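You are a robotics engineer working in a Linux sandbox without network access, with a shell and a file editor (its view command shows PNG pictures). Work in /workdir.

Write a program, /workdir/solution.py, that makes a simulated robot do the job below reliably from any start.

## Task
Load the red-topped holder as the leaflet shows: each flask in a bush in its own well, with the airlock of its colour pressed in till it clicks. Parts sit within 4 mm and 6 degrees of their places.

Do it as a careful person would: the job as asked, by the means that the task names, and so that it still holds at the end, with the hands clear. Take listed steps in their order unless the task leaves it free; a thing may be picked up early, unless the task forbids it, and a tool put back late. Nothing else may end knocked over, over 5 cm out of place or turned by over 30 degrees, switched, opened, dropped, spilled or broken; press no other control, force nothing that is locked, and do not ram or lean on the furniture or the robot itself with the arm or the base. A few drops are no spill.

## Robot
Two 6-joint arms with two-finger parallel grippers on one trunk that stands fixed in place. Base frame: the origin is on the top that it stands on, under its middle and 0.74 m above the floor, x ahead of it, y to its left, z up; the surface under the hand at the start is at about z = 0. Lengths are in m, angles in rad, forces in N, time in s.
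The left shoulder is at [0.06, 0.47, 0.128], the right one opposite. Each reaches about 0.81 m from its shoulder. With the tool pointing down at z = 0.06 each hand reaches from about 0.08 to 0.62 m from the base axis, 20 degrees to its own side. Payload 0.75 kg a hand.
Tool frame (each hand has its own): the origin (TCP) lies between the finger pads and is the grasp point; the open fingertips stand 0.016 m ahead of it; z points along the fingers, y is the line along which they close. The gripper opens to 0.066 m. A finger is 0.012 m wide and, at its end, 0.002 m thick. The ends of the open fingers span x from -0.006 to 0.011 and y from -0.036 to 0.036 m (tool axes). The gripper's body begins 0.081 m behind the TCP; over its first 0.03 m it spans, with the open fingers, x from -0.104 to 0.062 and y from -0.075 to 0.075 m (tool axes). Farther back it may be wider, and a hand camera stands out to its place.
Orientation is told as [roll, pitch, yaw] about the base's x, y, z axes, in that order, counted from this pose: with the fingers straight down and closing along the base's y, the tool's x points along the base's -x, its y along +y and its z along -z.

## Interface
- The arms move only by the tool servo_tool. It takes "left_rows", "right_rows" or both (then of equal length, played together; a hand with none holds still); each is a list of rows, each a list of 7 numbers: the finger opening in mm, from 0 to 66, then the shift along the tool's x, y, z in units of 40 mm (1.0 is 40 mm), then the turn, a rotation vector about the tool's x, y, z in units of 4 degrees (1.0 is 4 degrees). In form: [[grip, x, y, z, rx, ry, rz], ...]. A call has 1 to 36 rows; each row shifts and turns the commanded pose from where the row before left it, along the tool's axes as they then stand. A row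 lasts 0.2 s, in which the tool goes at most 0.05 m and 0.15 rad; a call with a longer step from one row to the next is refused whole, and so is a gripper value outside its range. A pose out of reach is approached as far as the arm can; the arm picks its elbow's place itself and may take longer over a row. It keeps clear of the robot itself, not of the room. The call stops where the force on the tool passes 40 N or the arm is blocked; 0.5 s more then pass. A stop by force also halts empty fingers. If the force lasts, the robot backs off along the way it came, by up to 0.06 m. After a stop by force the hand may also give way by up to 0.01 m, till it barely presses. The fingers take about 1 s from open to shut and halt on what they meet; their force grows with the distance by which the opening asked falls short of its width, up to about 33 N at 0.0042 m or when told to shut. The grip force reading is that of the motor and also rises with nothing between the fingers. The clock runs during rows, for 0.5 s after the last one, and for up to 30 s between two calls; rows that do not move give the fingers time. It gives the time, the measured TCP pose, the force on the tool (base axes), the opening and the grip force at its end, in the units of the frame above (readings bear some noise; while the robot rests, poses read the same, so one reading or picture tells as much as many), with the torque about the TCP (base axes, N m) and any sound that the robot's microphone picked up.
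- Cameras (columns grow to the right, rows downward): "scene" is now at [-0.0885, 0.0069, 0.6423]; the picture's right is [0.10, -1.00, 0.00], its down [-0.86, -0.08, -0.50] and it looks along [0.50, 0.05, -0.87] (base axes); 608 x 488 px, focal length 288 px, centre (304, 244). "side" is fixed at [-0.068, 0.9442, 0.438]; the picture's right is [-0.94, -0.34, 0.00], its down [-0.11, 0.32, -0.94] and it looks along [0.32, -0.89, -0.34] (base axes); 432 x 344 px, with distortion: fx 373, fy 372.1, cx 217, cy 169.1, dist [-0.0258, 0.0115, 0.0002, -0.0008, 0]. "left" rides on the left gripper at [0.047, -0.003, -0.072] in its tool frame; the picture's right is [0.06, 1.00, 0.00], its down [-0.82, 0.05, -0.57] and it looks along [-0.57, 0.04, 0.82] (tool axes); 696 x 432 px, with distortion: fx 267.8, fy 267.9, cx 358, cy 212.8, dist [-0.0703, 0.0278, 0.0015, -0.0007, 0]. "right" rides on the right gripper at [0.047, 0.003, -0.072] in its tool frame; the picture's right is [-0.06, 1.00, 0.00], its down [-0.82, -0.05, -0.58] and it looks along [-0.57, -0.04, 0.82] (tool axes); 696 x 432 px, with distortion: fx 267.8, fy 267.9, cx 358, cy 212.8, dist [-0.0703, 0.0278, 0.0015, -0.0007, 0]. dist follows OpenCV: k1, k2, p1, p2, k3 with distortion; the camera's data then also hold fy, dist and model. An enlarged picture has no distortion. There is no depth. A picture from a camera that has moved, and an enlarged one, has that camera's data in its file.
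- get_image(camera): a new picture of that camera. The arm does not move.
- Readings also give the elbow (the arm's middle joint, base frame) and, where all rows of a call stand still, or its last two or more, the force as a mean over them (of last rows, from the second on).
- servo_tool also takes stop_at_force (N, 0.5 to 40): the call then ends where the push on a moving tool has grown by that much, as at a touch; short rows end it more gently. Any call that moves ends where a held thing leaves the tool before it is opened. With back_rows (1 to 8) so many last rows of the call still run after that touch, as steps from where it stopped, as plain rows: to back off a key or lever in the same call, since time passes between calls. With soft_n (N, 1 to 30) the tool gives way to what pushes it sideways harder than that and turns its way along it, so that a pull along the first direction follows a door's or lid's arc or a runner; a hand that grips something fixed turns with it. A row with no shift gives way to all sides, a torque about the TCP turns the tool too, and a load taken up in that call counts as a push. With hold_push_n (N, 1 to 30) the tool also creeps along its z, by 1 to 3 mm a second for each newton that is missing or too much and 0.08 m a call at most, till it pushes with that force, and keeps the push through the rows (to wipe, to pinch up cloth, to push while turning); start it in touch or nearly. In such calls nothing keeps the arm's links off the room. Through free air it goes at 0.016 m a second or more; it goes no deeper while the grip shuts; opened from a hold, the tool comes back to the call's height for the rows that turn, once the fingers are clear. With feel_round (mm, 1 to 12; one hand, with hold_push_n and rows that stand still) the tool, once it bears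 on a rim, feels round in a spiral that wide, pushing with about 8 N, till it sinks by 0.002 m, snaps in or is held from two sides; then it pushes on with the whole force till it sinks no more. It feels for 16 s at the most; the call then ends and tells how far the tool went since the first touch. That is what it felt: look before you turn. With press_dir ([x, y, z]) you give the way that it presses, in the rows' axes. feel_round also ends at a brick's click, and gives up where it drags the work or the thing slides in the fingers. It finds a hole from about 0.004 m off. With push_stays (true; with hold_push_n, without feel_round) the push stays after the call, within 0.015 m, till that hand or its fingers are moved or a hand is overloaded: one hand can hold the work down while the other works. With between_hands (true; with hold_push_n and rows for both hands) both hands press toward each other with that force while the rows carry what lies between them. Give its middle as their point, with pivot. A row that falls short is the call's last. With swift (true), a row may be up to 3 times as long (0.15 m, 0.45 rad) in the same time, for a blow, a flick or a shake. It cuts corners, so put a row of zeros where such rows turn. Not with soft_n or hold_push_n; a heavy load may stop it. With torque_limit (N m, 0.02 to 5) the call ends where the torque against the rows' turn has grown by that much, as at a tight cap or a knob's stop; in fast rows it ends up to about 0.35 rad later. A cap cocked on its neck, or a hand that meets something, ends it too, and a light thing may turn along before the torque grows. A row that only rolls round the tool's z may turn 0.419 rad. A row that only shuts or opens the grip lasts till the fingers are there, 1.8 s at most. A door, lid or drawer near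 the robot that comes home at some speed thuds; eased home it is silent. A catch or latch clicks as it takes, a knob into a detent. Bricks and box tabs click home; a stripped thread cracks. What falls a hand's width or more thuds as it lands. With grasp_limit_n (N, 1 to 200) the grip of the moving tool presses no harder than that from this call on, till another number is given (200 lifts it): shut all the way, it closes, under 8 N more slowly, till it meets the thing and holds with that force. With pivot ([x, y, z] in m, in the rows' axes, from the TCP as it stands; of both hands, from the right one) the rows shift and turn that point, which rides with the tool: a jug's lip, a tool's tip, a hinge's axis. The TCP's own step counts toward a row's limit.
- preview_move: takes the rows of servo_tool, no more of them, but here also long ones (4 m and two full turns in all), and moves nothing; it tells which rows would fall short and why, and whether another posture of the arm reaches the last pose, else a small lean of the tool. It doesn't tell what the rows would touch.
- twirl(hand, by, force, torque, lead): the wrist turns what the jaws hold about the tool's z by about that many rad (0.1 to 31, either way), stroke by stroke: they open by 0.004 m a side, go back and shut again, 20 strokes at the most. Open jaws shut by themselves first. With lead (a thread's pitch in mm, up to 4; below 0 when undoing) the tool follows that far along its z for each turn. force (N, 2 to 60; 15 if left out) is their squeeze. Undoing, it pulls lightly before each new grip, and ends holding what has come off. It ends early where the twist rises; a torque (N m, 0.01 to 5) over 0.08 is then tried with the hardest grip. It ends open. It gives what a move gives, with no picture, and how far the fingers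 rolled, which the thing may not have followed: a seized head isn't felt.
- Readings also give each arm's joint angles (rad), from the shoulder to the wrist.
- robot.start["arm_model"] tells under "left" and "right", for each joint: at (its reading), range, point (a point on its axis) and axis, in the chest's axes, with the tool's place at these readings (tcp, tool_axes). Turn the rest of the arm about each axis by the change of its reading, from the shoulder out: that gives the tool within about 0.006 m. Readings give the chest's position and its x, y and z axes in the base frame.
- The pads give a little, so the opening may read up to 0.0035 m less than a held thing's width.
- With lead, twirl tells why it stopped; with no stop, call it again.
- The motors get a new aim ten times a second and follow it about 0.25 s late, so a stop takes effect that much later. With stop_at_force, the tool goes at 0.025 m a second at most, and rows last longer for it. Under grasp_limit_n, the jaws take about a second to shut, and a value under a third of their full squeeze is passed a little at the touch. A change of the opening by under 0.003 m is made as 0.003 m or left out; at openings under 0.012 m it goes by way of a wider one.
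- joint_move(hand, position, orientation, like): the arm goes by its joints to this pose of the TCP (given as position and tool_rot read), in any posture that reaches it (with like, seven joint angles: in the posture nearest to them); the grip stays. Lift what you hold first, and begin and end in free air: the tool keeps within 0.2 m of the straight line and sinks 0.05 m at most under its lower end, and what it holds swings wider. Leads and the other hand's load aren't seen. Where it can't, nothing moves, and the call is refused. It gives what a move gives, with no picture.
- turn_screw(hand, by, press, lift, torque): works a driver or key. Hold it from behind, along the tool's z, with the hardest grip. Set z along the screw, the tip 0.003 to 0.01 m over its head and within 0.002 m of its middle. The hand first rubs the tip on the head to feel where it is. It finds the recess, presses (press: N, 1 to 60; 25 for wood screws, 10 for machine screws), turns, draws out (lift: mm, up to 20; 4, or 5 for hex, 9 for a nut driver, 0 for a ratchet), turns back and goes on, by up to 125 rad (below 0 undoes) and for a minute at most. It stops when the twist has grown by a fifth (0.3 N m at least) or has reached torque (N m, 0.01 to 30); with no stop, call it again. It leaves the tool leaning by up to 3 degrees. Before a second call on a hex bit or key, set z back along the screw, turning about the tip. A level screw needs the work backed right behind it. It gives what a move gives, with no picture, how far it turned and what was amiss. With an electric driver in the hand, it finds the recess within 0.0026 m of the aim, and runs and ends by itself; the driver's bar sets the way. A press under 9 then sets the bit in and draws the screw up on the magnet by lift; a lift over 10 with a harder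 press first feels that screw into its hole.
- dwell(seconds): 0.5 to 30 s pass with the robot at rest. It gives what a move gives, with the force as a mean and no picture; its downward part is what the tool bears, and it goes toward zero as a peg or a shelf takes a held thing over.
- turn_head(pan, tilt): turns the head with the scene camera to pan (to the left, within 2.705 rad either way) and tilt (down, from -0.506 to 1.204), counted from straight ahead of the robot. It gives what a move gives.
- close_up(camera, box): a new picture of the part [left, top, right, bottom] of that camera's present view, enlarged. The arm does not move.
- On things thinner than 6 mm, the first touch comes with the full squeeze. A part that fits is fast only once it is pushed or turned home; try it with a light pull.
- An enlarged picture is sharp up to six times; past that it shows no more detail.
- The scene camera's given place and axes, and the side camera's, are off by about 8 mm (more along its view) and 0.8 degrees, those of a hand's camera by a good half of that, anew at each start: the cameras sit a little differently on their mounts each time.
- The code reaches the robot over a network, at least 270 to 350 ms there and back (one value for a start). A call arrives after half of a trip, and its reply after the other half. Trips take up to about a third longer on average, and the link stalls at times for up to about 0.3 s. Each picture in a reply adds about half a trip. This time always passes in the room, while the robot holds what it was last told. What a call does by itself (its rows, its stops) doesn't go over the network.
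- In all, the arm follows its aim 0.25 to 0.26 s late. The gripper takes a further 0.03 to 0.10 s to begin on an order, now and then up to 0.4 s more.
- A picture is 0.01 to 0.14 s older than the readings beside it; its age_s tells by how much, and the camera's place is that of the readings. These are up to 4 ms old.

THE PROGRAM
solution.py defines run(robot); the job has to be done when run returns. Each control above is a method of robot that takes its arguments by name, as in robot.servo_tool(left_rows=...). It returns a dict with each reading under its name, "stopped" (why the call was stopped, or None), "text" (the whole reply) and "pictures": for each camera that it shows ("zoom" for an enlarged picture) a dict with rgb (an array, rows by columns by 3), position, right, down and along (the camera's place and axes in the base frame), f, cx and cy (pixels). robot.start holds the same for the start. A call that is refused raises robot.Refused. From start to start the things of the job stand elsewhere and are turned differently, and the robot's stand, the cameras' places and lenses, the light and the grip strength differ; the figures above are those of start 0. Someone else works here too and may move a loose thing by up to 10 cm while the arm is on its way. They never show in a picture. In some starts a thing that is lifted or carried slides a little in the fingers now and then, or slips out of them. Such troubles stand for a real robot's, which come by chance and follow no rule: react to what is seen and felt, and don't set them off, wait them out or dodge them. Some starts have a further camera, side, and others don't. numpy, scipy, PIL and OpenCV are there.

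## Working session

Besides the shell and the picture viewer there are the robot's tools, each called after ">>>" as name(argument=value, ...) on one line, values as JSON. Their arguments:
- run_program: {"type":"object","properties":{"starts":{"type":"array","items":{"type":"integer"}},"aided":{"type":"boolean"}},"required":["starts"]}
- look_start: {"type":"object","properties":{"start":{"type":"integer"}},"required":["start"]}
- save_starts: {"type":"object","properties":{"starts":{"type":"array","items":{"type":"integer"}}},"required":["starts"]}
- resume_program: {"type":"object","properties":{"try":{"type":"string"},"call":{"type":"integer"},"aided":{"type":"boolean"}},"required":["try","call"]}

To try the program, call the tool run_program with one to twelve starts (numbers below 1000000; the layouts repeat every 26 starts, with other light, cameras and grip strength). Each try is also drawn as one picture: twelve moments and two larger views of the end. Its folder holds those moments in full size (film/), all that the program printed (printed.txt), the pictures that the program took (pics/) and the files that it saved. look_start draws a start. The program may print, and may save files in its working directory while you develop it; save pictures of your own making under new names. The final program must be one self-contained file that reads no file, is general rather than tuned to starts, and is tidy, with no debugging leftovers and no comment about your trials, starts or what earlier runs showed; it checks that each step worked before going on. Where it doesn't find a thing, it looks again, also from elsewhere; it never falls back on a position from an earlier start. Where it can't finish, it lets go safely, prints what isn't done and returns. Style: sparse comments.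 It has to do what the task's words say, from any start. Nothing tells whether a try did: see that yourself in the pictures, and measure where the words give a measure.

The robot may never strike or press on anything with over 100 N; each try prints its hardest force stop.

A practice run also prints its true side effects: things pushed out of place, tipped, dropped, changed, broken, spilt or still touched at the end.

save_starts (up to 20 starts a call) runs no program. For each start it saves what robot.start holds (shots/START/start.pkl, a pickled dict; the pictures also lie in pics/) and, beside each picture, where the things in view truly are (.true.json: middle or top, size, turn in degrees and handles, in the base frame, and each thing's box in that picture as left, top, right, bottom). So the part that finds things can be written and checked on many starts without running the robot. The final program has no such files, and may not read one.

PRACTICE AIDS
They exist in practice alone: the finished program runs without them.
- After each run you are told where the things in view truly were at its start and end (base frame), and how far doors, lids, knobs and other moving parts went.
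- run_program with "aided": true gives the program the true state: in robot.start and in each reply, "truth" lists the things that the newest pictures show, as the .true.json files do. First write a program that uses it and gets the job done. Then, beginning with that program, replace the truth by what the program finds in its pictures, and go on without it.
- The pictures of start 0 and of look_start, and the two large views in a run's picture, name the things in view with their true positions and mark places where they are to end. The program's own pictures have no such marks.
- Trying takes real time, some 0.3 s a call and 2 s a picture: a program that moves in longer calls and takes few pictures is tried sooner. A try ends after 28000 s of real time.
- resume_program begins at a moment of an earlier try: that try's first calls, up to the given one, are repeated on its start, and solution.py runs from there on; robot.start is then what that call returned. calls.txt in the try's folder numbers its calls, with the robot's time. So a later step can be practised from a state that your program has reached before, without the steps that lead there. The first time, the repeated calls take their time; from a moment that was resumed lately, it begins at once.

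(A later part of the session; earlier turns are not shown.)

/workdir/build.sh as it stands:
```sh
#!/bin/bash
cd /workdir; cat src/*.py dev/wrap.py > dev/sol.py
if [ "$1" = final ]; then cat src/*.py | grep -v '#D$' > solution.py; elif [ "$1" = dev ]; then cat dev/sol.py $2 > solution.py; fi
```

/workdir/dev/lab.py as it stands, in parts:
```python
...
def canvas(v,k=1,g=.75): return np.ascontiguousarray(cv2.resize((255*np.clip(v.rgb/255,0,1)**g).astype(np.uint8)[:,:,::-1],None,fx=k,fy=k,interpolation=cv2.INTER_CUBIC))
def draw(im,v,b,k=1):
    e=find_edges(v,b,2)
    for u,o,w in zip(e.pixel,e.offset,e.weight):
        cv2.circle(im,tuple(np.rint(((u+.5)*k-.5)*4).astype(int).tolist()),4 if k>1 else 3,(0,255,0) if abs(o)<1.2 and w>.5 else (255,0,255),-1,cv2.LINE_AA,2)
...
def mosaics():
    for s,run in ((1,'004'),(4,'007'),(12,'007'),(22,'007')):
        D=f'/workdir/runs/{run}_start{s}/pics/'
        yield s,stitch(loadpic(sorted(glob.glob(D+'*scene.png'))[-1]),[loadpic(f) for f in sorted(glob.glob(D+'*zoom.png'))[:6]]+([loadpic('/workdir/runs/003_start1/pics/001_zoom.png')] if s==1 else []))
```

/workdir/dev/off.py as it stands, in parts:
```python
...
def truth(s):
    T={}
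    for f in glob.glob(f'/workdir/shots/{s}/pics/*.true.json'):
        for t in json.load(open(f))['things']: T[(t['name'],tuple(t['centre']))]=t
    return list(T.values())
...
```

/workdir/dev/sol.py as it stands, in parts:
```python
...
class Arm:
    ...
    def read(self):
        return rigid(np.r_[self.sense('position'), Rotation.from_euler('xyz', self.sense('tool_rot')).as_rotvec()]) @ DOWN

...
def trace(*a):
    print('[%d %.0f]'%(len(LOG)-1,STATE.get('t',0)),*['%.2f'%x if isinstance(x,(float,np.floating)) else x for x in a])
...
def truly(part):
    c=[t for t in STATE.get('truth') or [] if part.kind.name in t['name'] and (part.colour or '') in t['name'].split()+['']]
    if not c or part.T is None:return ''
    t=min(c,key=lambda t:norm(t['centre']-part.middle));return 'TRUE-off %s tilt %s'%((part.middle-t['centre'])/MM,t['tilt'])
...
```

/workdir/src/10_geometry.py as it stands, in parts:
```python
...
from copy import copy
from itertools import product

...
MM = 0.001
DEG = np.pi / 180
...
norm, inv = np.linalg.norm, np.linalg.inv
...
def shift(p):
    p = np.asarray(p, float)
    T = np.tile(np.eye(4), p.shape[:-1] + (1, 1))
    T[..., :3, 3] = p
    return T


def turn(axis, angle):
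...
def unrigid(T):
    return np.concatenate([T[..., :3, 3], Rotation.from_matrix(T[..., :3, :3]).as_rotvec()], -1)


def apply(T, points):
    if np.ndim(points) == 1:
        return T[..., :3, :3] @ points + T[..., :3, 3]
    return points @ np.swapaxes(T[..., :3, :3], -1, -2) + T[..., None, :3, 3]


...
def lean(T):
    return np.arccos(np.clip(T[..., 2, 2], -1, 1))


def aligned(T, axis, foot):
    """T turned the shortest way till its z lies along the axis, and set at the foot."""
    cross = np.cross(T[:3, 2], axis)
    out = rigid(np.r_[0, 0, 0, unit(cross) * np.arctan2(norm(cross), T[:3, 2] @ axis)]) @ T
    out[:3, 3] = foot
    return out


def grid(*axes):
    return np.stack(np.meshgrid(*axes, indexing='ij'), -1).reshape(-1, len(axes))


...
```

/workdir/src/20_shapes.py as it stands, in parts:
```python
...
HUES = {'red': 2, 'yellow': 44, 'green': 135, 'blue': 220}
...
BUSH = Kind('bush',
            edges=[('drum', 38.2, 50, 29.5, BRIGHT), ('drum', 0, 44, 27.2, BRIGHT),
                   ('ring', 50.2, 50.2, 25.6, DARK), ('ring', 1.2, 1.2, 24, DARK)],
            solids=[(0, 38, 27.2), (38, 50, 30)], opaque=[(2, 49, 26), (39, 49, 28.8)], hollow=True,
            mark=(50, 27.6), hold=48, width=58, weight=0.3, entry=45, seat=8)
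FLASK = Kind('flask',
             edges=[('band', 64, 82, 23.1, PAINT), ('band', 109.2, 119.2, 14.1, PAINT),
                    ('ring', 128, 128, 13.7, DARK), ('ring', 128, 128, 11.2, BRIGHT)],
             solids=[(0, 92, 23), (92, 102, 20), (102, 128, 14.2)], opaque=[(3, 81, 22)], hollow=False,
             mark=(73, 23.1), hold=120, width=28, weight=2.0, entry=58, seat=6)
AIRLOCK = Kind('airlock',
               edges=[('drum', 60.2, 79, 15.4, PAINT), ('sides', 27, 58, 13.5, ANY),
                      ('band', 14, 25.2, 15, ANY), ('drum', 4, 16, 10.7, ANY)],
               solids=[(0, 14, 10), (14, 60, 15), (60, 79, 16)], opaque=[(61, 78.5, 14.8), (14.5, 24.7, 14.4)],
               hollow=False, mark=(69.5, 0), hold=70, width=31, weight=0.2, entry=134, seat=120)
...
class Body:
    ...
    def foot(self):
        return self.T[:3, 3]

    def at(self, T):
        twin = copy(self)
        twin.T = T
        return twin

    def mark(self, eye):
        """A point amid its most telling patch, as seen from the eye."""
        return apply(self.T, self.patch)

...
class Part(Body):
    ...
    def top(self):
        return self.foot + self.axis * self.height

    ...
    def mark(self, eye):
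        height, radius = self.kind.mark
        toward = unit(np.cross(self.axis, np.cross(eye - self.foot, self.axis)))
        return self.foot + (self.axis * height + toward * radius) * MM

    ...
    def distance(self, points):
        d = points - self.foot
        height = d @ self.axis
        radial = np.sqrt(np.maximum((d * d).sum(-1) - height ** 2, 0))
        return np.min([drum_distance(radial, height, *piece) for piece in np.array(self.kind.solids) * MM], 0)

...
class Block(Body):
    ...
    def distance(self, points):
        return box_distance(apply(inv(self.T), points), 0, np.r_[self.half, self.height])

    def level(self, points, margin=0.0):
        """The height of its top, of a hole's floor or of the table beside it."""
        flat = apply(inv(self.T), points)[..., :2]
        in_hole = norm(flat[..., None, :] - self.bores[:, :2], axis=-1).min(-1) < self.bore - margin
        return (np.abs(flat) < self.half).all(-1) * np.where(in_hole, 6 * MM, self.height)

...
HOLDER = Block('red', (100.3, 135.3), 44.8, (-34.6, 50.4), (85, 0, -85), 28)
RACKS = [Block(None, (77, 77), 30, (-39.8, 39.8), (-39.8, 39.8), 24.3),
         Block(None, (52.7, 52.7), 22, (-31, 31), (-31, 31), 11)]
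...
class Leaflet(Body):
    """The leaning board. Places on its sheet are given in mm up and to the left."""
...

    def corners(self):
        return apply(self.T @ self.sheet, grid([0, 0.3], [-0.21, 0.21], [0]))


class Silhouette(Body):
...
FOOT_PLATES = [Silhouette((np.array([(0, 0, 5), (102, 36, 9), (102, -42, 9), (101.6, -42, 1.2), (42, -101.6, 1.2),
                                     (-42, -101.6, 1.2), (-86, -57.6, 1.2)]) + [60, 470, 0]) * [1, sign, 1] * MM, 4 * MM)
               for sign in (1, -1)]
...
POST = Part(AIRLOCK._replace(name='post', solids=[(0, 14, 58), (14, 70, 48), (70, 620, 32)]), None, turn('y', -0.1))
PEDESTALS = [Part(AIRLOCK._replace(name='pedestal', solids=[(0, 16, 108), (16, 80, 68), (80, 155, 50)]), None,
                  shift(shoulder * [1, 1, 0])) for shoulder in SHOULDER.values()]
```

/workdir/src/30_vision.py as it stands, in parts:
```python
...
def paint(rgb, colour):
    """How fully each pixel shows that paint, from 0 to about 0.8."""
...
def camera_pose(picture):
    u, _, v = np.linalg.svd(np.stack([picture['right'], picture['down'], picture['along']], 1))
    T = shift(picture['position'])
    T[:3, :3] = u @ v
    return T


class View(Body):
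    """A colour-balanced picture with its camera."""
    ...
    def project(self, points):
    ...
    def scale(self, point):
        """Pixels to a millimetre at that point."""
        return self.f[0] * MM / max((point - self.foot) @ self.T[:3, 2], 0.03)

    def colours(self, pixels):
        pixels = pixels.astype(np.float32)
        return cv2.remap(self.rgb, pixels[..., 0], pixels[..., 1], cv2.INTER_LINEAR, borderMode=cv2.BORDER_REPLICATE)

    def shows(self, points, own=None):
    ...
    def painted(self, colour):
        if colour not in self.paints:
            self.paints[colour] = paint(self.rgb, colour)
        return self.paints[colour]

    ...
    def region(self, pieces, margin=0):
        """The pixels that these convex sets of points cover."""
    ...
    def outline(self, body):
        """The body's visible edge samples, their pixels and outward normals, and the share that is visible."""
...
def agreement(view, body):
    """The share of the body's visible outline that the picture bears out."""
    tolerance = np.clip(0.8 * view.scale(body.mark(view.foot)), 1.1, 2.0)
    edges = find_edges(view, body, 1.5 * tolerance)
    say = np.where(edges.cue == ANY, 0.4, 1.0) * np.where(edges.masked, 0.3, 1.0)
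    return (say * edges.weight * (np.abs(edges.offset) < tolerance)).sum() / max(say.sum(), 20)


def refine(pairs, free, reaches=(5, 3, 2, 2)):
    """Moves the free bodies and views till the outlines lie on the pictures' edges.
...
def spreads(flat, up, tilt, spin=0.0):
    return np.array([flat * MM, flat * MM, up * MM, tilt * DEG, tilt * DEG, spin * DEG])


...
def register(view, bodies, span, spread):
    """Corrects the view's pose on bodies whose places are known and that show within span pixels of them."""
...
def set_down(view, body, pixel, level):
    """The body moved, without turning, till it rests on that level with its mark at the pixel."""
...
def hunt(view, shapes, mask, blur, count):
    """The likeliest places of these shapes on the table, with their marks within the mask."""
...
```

View /workdir/tmp/a.png

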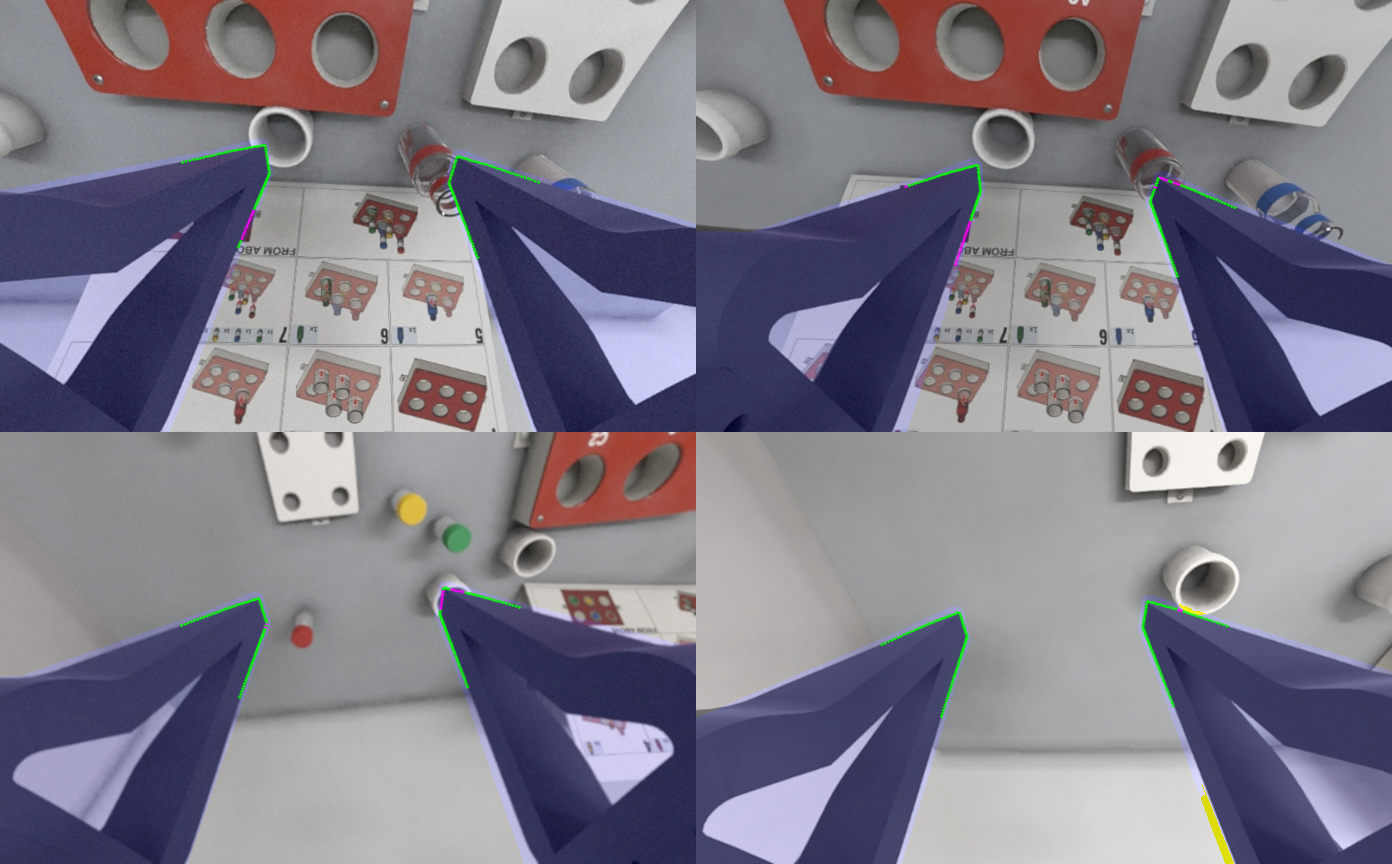

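```bash
cd /workdir && cat > src/40_scene.py <<'EOF'


# ---------------------------------------------------------------- what stands where

UPRIGHT = [np.eye(4)]
TOPPLED = [turn('z', heading * DEG) @ turn('y', tilt * DEG)
           for tilt, step in ((25, 45), (60, 20), (90, 15), (180, 360)) for heading in range(0, 360, step)]


class Scene:
    """The things on the table. A part whose pose is None has not been found."""

    def __init__(self):
        self.holder, self.leaflet, self.racks = None, None, []
        self.parts = [Part(kind, colour) for kind in (FLASK, AIRLOCK) for colour in HUES]
        self.parts += [Part(BUSH, None) for _ in HUES]
        self.discs, self.icons = [], []

    @property
    def blocks(self):
        return [self.holder] + self.racks

    @property
    def known(self):
        return [part for part in self.parts if part.T is not None]

    @property
    def missing(self):
        return [part for part in self.parts if part.T is None]

    def level(self, part):
        """The height of the fixed surface under a part."""
        point = part.foot if lean(part.T) < 40 * DEG else part.middle
        if lean(part.T) < 75 * DEG:
            point = part.foot
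        level = max(block.level(point, part.kind.solids[0][2] * MM - 5 * MM) for block in self.blocks)
        if level == 6 * MM and part.kind is BUSH:
            return BUSH.seat * MM
        return max(level, 16 * MM * any(norm((point - p.foot)[:2]) < 0.103 for p in PEDESTALS))

    def clearance(self, points, without=()):
        """For each set of points, the distance to the nearest thing, up to 6 cm."""
        x, y, z = np.moveaxis(points, -1, 0)
        gap = np.minimum(np.minimum(z, np.minimum(0.76 - x, y + 0.78)).min(1), 0.06)
        centre = points.mean(1)
        size = norm(points[0] - centre[0], axis=1).max()
        for thing in self.blocks + [self.leaflet, POST] + PEDESTALS + self.known:
            if thing not in without:
                near = thing.distance(centre) - size < gap
                if near.any():
                    gap[near] = np.minimum(gap[near], thing.distance(points[near]).min(1))
        return gap

    # Fixed things

    def find_fixture(self, view, shape, mask, yaws):
        found = hunt(view, [shape.at(turn('z', yaw * DEG)) for yaw in yaws], mask, 3.0, 4)
        for body in found:
            refine([(view, body)], {body: (body.T, spreads(20, 5, 0.5, 5))}, (9, 6, 4, 3, 2))
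        best = max(found, key=lambda body: agreement(view, body), default=None)
        trace('fixture', best and agreement(view, best), best and unrigid(best.T) / MM)  #D
        return best if best and agreement(view, best) > 0.4 else None

    def find_fixtures(self, view):
        """Finds holder, leaflet and racks, and corrects the scene camera on the holder and the arms' foot plates."""
        doubt = spreads(8, 14, 0.8, 0.8)
        register(view, FOOT_PLATES, 60, doubt)
        red = cv2.erode(np.uint8(view.painted('red') > 0.3), np.ones((3, 3))) > 0
        holder = self.find_fixture(view, HOLDER, red, range(-24, 25, 4))
        if holder is None:
            return False
        holder.T = aligned(holder.T, Z, holder.foot * [1, 1, 0])
        refine([(view, body) for body in FOOT_PLATES + [holder]],
               {view: (view.T, doubt), holder: (holder.T, spreads(20, 0, 0, 5))}, (9, 6, 4, 3, 2, 2))
        self.holder = holder
        free = ~view.region([holder.corners()], 4)
        self.leaflet = self.find_fixture(view, Leaflet(np.eye(4)), red & free, range(-30, 31, 2))
        if self.leaflet is None:
            return False
        free &= self.white(view) & ~view.region([self.leaflet.corners()], 4)
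        free = cv2.erode(np.uint8(free), np.ones((13, 13))) > 0
        self.racks = [rack for rack in (self.find_fixture(view, shape, free, range(-42, 46, 6)) for shape in RACKS) if rack]
        for rack in self.racks:
            rack.T = set_down(view, rack.at(aligned(rack.T, Z, rack.foot * [1, 1, 0])),
                              view.project(rack.mark(view.foot)), 0).T
        return True

    @staticmethod
    def table(view):
        return view.region([grid(np.linspace(-0.06, 0.72, 12), np.linspace(-0.72, 0.9, 20), [0])])

    def white(self, view):
        table, light = self.table(view) & view.open, view.rgb.min(2)
        return table & (light > 1.15 * np.median(light[table])) if table.any() else table

    # The leaflet

    def read_leaflet(self, view):
        """Notes the colours that this view shows on the plan's wells and on the steps' icons."""
        leaflet = self.leaflet.at(self.leaflet.T)
        refine([(view, leaflet)], {leaflet: (leaflet.T, spreads(6, 4, 0.5, 0.5))}, (8, 5, 3, 2))
        if agreement(view, leaflet) < 0.4:
            return
        dots = grid([-2, 0, 2], [-1.2, 0, 1.2], [0]) * MM
        for notes, places in ((self.discs, leaflet.discs), (self.icons, leaflet.icons)):
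            points = apply(leaflet.T @ leaflet.sheet, places[:, None] + dots)
            rgb = np.median(view.colours(view.project(points)), axis=1)
            seen = [view.shows(p).all() and view.scale(p[0]) > 0.55 for p in points]
            notes.append(np.where(seen, [paint(rgb, colour) for colour in HUES], np.nan))

    def instructions(self):
        """Each colour's well, in the order of the steps; None while the leaflet is not read for sure."""
        places = []
        for notes in (self.discs, self.icons):
            if not notes:
                return None
            votes = np.ma.masked_invalid(notes).mean(0).filled(0.2) - 0.2
            ranked = sorted(permutations(range(votes.shape[1]), len(HUES)), key=lambda p: -votes[range(4), p].sum())
            trace('votes', ranked[0], votes[range(4), ranked[0]] * 100, votes[range(4), ranked[1]] * 100)  #D
            if (votes[range(4), ranked[0]] - votes[range(4), ranked[1]]).sum() < 0.12:
                return None
            places.append(ranked[0])
        return {colour: well for _, colour, well in sorted(zip(places[1], HUES, places[0]))}

    # Loose parts

    @staticmethod
    def polish(view, part, up=0.0):
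        """Fits a part to the view and rates the fit."""
        tilt = lean(part.T) / DEG
        if tilt < 10 or tilt > 170:
            freedom = spreads(8, up, 2 * (part.kind is FLASK))
        else:
            freedom = spreads(8, up, 0.3 if abs(tilt - 90) < 5 else 10, 10)
        refine([(view, part)], {part: (shift(part.middle), freedom)})
        part.quality = agreement(view, part)
        return part

    def grounded(self, view, part):
        """The part moved along the line of sight onto each surface where it could rest."""
        pixel = view.project(part.mark(view.foot))
        for level in (0, 7 * MM, 16 * MM, *(block.height for block in self.blocks)):
            under = self.level(set_down(view, part, pixel, level))
            if abs(under - level) < 2 * MM:
                yield set_down(view, part, pixel, under)

    def candidates(self, view, part, poses):
        mask = self.white(view) if part.kind is BUSH else view.painted(part.colour) > 0.3
        mask = cv2.dilate(np.uint8(mask), np.ones((13, 13) if part.kind is FLASK else (3, 3))) > 0
        for rough in hunt(view, [part.at(T) for T in poses], mask, 1.6, 12 if len(poses) > 1 or not part.colour else 4):
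            if len(poses) > 1:
                self.polish(view, rough)
            for found in self.grounded(view, rough):
                self.polish(view, found)
                if self.leaflet.distance(found.middle) > 8 * MM and -0.08 < found.foot[0] < 0.76:
                    yield found

    def search(self, view):
        """Looks for the missing parts: clear upright ones first, then those that are half hidden or toppled."""
        pool = []
        for poses, needed in ((UPRIGHT, 0.72), (UPRIGHT, 0.72), (TOPPLED, 0.5)):
            view.things = self.blocks + self.known
            for part in {str(part): part for part in self.missing}.values():
                pool += self.candidates(view, part, poses)
            while True:
                view.things = self.blocks + self.known
                wanted = {str(part): part for part in self.missing}
                pool = [found for found in pool if str(found) in wanted and not self.clashes(found)]
                rated = [agreement(view, found) - 0.05 * (lean(found.T) > 15 * DEG) for found in pool]
                if max(rated, default=0) < needed:
                    break
                best = pool.pop(int(np.argmax(rated)))
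                wanted[str(best)].T = best.T
                trace('found', best, max(rated), best.foot / MM, lean(best.T) / DEG, truly(best))  #D

    def clashes(self, part):
        return any(other.distance(part.middle) < 6 * MM and {other.kind.name, part.kind.name} != {'bush', 'flask'}
                   for other in self.known)

    def update(self, view):
        """Checks the known parts against a view and searches it for the others."""
        for part in self.known:
            view.things = self.blocks + [other for other in self.known if other is not part]
            covered = any(norm((other.foot - part.foot)[:2]) < 15 * MM and other.top[2] > part.top[2]
                          for other in view.things[len(self.blocks):])
            if covered or view.outline(part)[3] < 0.35:
                continue
            found = self.polish(view, part.at(part.T))
            if found.quality < 0.45 or norm(found.middle - part.middle) > 2 * MM: trace('track', part, found.quality, (found.middle - part.middle) / MM, truly(found))  #D
            part.T = found.T if found.quality > 0.42 else None
        self.search(view)
EOF
python3 - <<'EOF'
s=open('/workdir/src/10_geometry.py').read().replace("import product","import permutations, product");open('/workdir/src/10_geometry.py','w').write(s)
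s=open('/workdir/src/20_shapes.py').read().replace('''    def level(self, points''','''    def corners(self):
        return apply(self.T, grid([-1, 1], [-1, 1], [0, 1]) * np.r_[self.half, self.height])

    def level(self, points''');open('/workdir/src/20_shapes.py','w').write(s)
s=open('/workdir/src/40_scene.py').read().replace('''        point = part.foot if lean(part.T) < 40 * DEG else part.middle
        if lean(part.T) < 75 * DEG:
            point = part.foot
''','''        point = part.foot if lean(part.T) < 75 * DEG else part.middle
''');open('/workdir/src/40_scene.py','w').write(s)
EOF
./build.sh; cat > dev/b6.py <<'EOF'
from lab import *
out=[]
for s,d in mosaics():
    STATE['truth']=truth(s);print('=====',s);t0=time.time()
    v=View(d,camera_pose(d));S=Scene();print(S.find_fixtures(v),[agreement(v,p) for p in FOOT_PLATES],time.time()-t0)
    S.update(v);S.read_leaflet(v);print(S.instructions(),[str(p) for p in S.missing],time.time()-t0)
    im=canvas(v)
    for b in S.blocks+S.known+FOOT_PLATES+[S.leaflet]:draw(im,v,b)
    out.append(im[200:1100])
cv2.imwrite('tmp/a.png',out[0])
EOF
python3 dev/b6.py
```

```text
===== 1
[-1 0] fixture 0.97 [250.93  -0.08  -0.58  -0.88   0.74  -0.29]
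[-1 0] fixture 0.97 [480.55   8.92   0.89   0.91  10.41 -70.39]
[-1 0] fixture 0.94 [252.4  287.55   2.89   7.21   2.58   1.65]
[-1 0] fixture 1.00 [ 267.43 -412.07   -4.      1.05    3.26    0.59]
True [np.float64(0.9230769230769231), np.float64(1.0)] 5.409209966659546
[-1 0] found red airlock 0.95 [  62.84 -190.79   -0.  ] 0.00 TRUE-off [-0.16  0.21 -0.5 ] tilt 0
[-1 0] found yellow airlock 0.94 [ 344.23 -511.11   -0.  ] 0.00 TRUE-off [-0.77  0.89 -0.5 ] tilt 0
[-1 0] found blue airlock 0.91 [ 236.04 -543.7    -0.  ] 0.00 TRUE-off [-0.96  0.3  -0.5 ] tilt 0
[-1 0] found bush 0.89 [ 405.38 -108.82   -0.  ] 0.00 TRUE-off [-0.62  0.18 -0.  ] tilt 0
[-1 0] found yellow flask 0.86 [412.18 289.47   0.  ] 0.43 TRUE-off [-0.83 -0.02 -0.  ] tilt 0
[-1 0] found red flask 0.85 [126.12 -80.98   0.  ] 0.24 TRUE-off [ 0.39 -0.05  0.  ] tilt 0
[-1 0] found bush 0.83 [ 213.48 -189.9    -0.  ] 0.00 TRUE-off [-0.52  0.1  -0.  ] tilt 0
[-1 0] found blue flask 0.79 [72.08 92.74  0.  ] 0.34 TRUE-off [-0.54 -0.17  0.  ] tilt 0
[-1 0] found bush 0.78 [ 394.48 -273.92   -0.  ] 0.00 TRUE-off [-0.52  0.08 -0.  ] tilt 0
[-1 0] found bush 0.77 [ 287.38 -301.77   -0.  ] 0.00 TRUE-off [-0.62  0.23 -0.  ] tilt 0
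[-1 0] found green flask 0.77 [348.03 414.16   0.  ] 0.26 TRUE-off [ 0.05 -0.13  0.  ] tilt 0
[-1 0] found green airlock 0.62 [ 190.05 -513.64   16.26] 90.25 TRUE-off [-1.48  1.03  1.09] tilt 89
[-1 0] votes (3, 1, 2, 4) [41.06 54.77 29.19 38.75] [ 41.06  54.77 -20.    38.75]
[-1 0] votes (0, 1, 3, 2) [32.96 38.88  8.32 23.18] [ 32.96  38.88 -20.   -20.  ]
{'red': 3, 'yellow': 1, 'blue': 4, 'green': 2} [] 9.893250703811646
===== 4
[-1 0] fixture 0.94 [300.28 249.89   0.63  -0.48   0.23  -0.45]
[-1 0] fixture 0.95 [499.29 312.82   0.19  -1.72   9.79 -47.07]
[-1 0] fixture 0.89 [303.32 536.99   0.11   1.27   1.65  -0.86]
[-1 0] fixture 0.89 [ 317.42 -160.65   -4.4     1.48    1.48    1.45]
True [np.float64(1.0), np.float64(1.0)] 6.358783483505249
[-1 0] found green airlock 0.97 [351.04  74.92  -0.  ] 0.00 TRUE-off [-0.96 -0.08 -0.5 ] tilt 0
[-1 0] found blue airlock 0.96 [ 214.  -317.3   -0. ] 0.00 TRUE-off [-0.   0.7 -0.5] tilt 0
[-1 0] found yellow airlock 0.92 [  80.42 -170.59   -0.  ] 0.00 TRUE-off [-0.58  0.41 -0.5 ] tilt 0
[-1 0] found red airlock 0.85 [264.31 167.03   6.  ] 0.00 TRUE-off [-0.69  0.03 -0.5 ] tilt 0
[-1 0] found yellow flask 0.85 [363.03 411.75   0.  ] 0.36 TRUE-off [-0.71 -0.56 -0.  ] tilt 0
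[-1 0] found red flask 0.86 [420.82 493.61   0.  ] 0.46 TRUE-off [-1.21 -0.91 -0.  ] tilt 0
[-1 0] found bush 0.83 [425.67  60.71  -0.  ] 0.00 TRUE-off [-1.33 -0.29 -0.  ] tilt 0
[-1 0] found blue flask 0.82 [483.79 587.27   0.  ] 0.40 TRUE-off [-1.33 -2.15 -0.  ] tilt 0
[-1 0] found bush 0.82 [ 167.59 -125.03   -0.  ] 0.00 TRUE-off [-0.41 -0.03 -0.  ] tilt 0
[-1 0] found bush 0.80 [133.54 115.38  -0.  ] 0.00 TRUE-off [ 0.54  0.38 -0.  ] tilt 0
[-1 0] found green flask 0.78 [194.96 542.04   0.16] 4.00 TRUE-off [ 0.49  1.14 -1.  ] tilt 4
[-1 0] found bush 0.77 [171.79 250.37  -0.  ] 0.00 TRUE-off [-0.21  0.37 -0.  ] tilt 0
[-1 0] votes (3, 1, 2, 4) [43.73 57.28 29.69 39.65] [ 43.73  57.28 -20.    39.65]
[-1 0] votes (0, 1, 3, 2) [32.35 33.75  9.59 21.56] [ 32.35  33.75 -20.   -20.  ]
{'red': 3, 'yellow': 1, 'blue': 4, 'green': 2} [] 9.289212942123413
===== 12
[-1 0] fixture 0.98 [300.99 -50.09  -0.99  -1.15  -0.16  -0.44]
[-1 0] fixture 0.99 [ 455.94 -129.26    0.67   -1.58   11.53 -103.52]
[-1 0] fixture 1.00 [301.81 237.92   2.99   4.52   2.98   0.56]
[-1 0] fixture 0.98 [ 316.96 -461.67   -2.93    1.63    3.35    0.71]
True [np.float64(1.0), np.float64(1.0)] 5.086469650268555
[-1 0] found yellow airlock 0.96 [ 366.71 -344.8    -0.  ] 0.00 TRUE-off [-1.29  0.2  -0.5 ] tilt 0
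[-1 0] found green airlock 0.94 [ 224.74 -460.46   -0.  ] 0.00 TRUE-off [-0.26  0.54 -0.5 ] tilt 0
[-1 0] found blue airlock 0.93 [ 103.34 -326.63   -0.  ] 0.00 TRUE-off [ 0.34  0.37 -0.5 ] tilt 0
[-1 0] found yellow flask 0.84 [477.45 137.67   0.  ] 0.50 TRUE-off [-1.32  0.17 -0.  ] tilt 0
[-1 0] found blue flask 0.84 [123.81 192.16   0.  ] 0.22 TRUE-off [0.02 0.05 0.  ] tilt 0
[-1 0] found red airlock 0.82 [ 134.98 -531.09   16.  ] 0.00 TRUE-off [-0.02 -0.09 -0.5 ] tilt 0
[-1 0] found bush 0.82 [ 218.81 -282.33   -0.  ] 0.00 TRUE-off [-0.19 -0.33 -0.  ] tilt 0
[-1 0] found bush 0.80 [ 483.54 -418.59   -0.  ] 0.00 TRUE-off [-1.46  0.41 -0.  ] tilt 0
[-1 0] found bush 0.78 [ 479.88 -539.95   -0.  ] 0.00 TRUE-off [-1.12  1.05 -0.  ] tilt 0
[-1 0] found bush 0.77 [ 345.41 -253.94   -0.  ] 0.00 TRUE-off [-0.59  0.06 -0.  ] tilt 0
[-1 0] found red flask 0.75 [ 161.67 -110.87    0.  ] 0.25 TRUE-off [-0.05  0.08  0.  ] tilt 0
[-1 0] found green flask 0.75 [311.86 381.     0.  ] 0.26 TRUE-off [-0.11 -0.29  0.  ] tilt 0
[-1 0] votes (3, 1, 2, 4) [41.85 52.54 28.82 39.23] [ 41.85  52.54 -20.    39.23]
[-1 0] votes (0, 1, 3, 2) [24.12 35.24  8.8  20.51] [ 24.12  35.24 -20.   -20.  ]
{'red': 3, 'yellow': 1, 'blue': 4, 'green': 2} [] 7.296687602996826
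===== 22
[-1 0] fixture 0.87 [299.47 149.3    1.8    0.25   2.57  -0.28]
[-1 0] fixture 0.93 [ 509.86  129.08   -0.89   -1.82    9.49 -128.08]
[-1 0] fixture 0.85 [302.52 436.67   1.61   4.4    1.41   0.44]
[-1 0] fixture 0.98 [ 317.28 -261.08   -4.12    0.85    3.38   -0.25]
True [np.float64(1.0), np.float64(1.0)] 6.124241828918457
[-1 0] found red airlock 0.95 [398.25 -31.31  -0.  ] 0.00 TRUE-off [-1.75  0.69 -0.5 ] tilt 0
[-1 0] found blue airlock 0.94 [  69.53 -128.86    0.  ] 0.00 TRUE-off [-0.47  0.14 -0.5 ] tilt 0
[-1 0] found green airlock 0.93 [ 537.09 -261.5    -0.  ] 0.00 TRUE-off [-2.91  1.5  -0.5 ] tilt 0
[-1 0] found yellow airlock 0.91 [ 147.54 -323.26   -0.  ] 0.00 TRUE-off [-0.46 -0.26 -0.5 ] tilt 0
[-1 0] found red flask 0.86 [265.26  67.12   6.  ] 0.32 TRUE-off [-0.49  0.37 -0.  ] tilt 0
[-1 0] found yellow flask 0.86 [412.96 311.65   0.  ] 0.42 TRUE-off [-1.67 -0.63 -0.  ] tilt 0
[-1 0] found bush 0.82 [ 256.31 -117.68   -0.  ] 0.00 TRUE-off [-0.69  0.32 -0.  ] tilt 0
[-1 0] found bush 0.81 [ 421.69 -125.27   -0.  ] 0.00 TRUE-off [-1.31  0.73 -0.  ] tilt 0
[-1 0] found green flask 0.81 [166.66 185.41   0.  ] 0.31 TRUE-off [-0.02  0.28  0.  ] tilt 0
[-1 0] found bush 0.79 [134.45 -27.    -0.  ] 0.00 TRUE-off [ 0.45 -0.   -0.  ] tilt 0
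[-1 0] found bush 0.74 [ 405.68 -354.68   -0.  ] 0.00 TRUE-off [-1.32  1.32 -0.  ] tilt 0
[-1 0] found blue flask 0.74 [302.87 297.51  20.01] 60.44 TRUE-off [-2.51 -1.85  1.58] tilt 61
[-1 0] votes (3, 1, 2, 4) [42.98 54.38 30.11 38.7 ] [ 42.98  54.38 -20.    38.7 ]
[-1 0] votes (0, 1, 3, 2) [36.87 23.96  7.54 22.95] [ 36.87  23.96 -20.   -20.  ]
{'red': 3, 'yellow': 1, 'blue': 4, 'green': 2} [] 10.224061727523804
```

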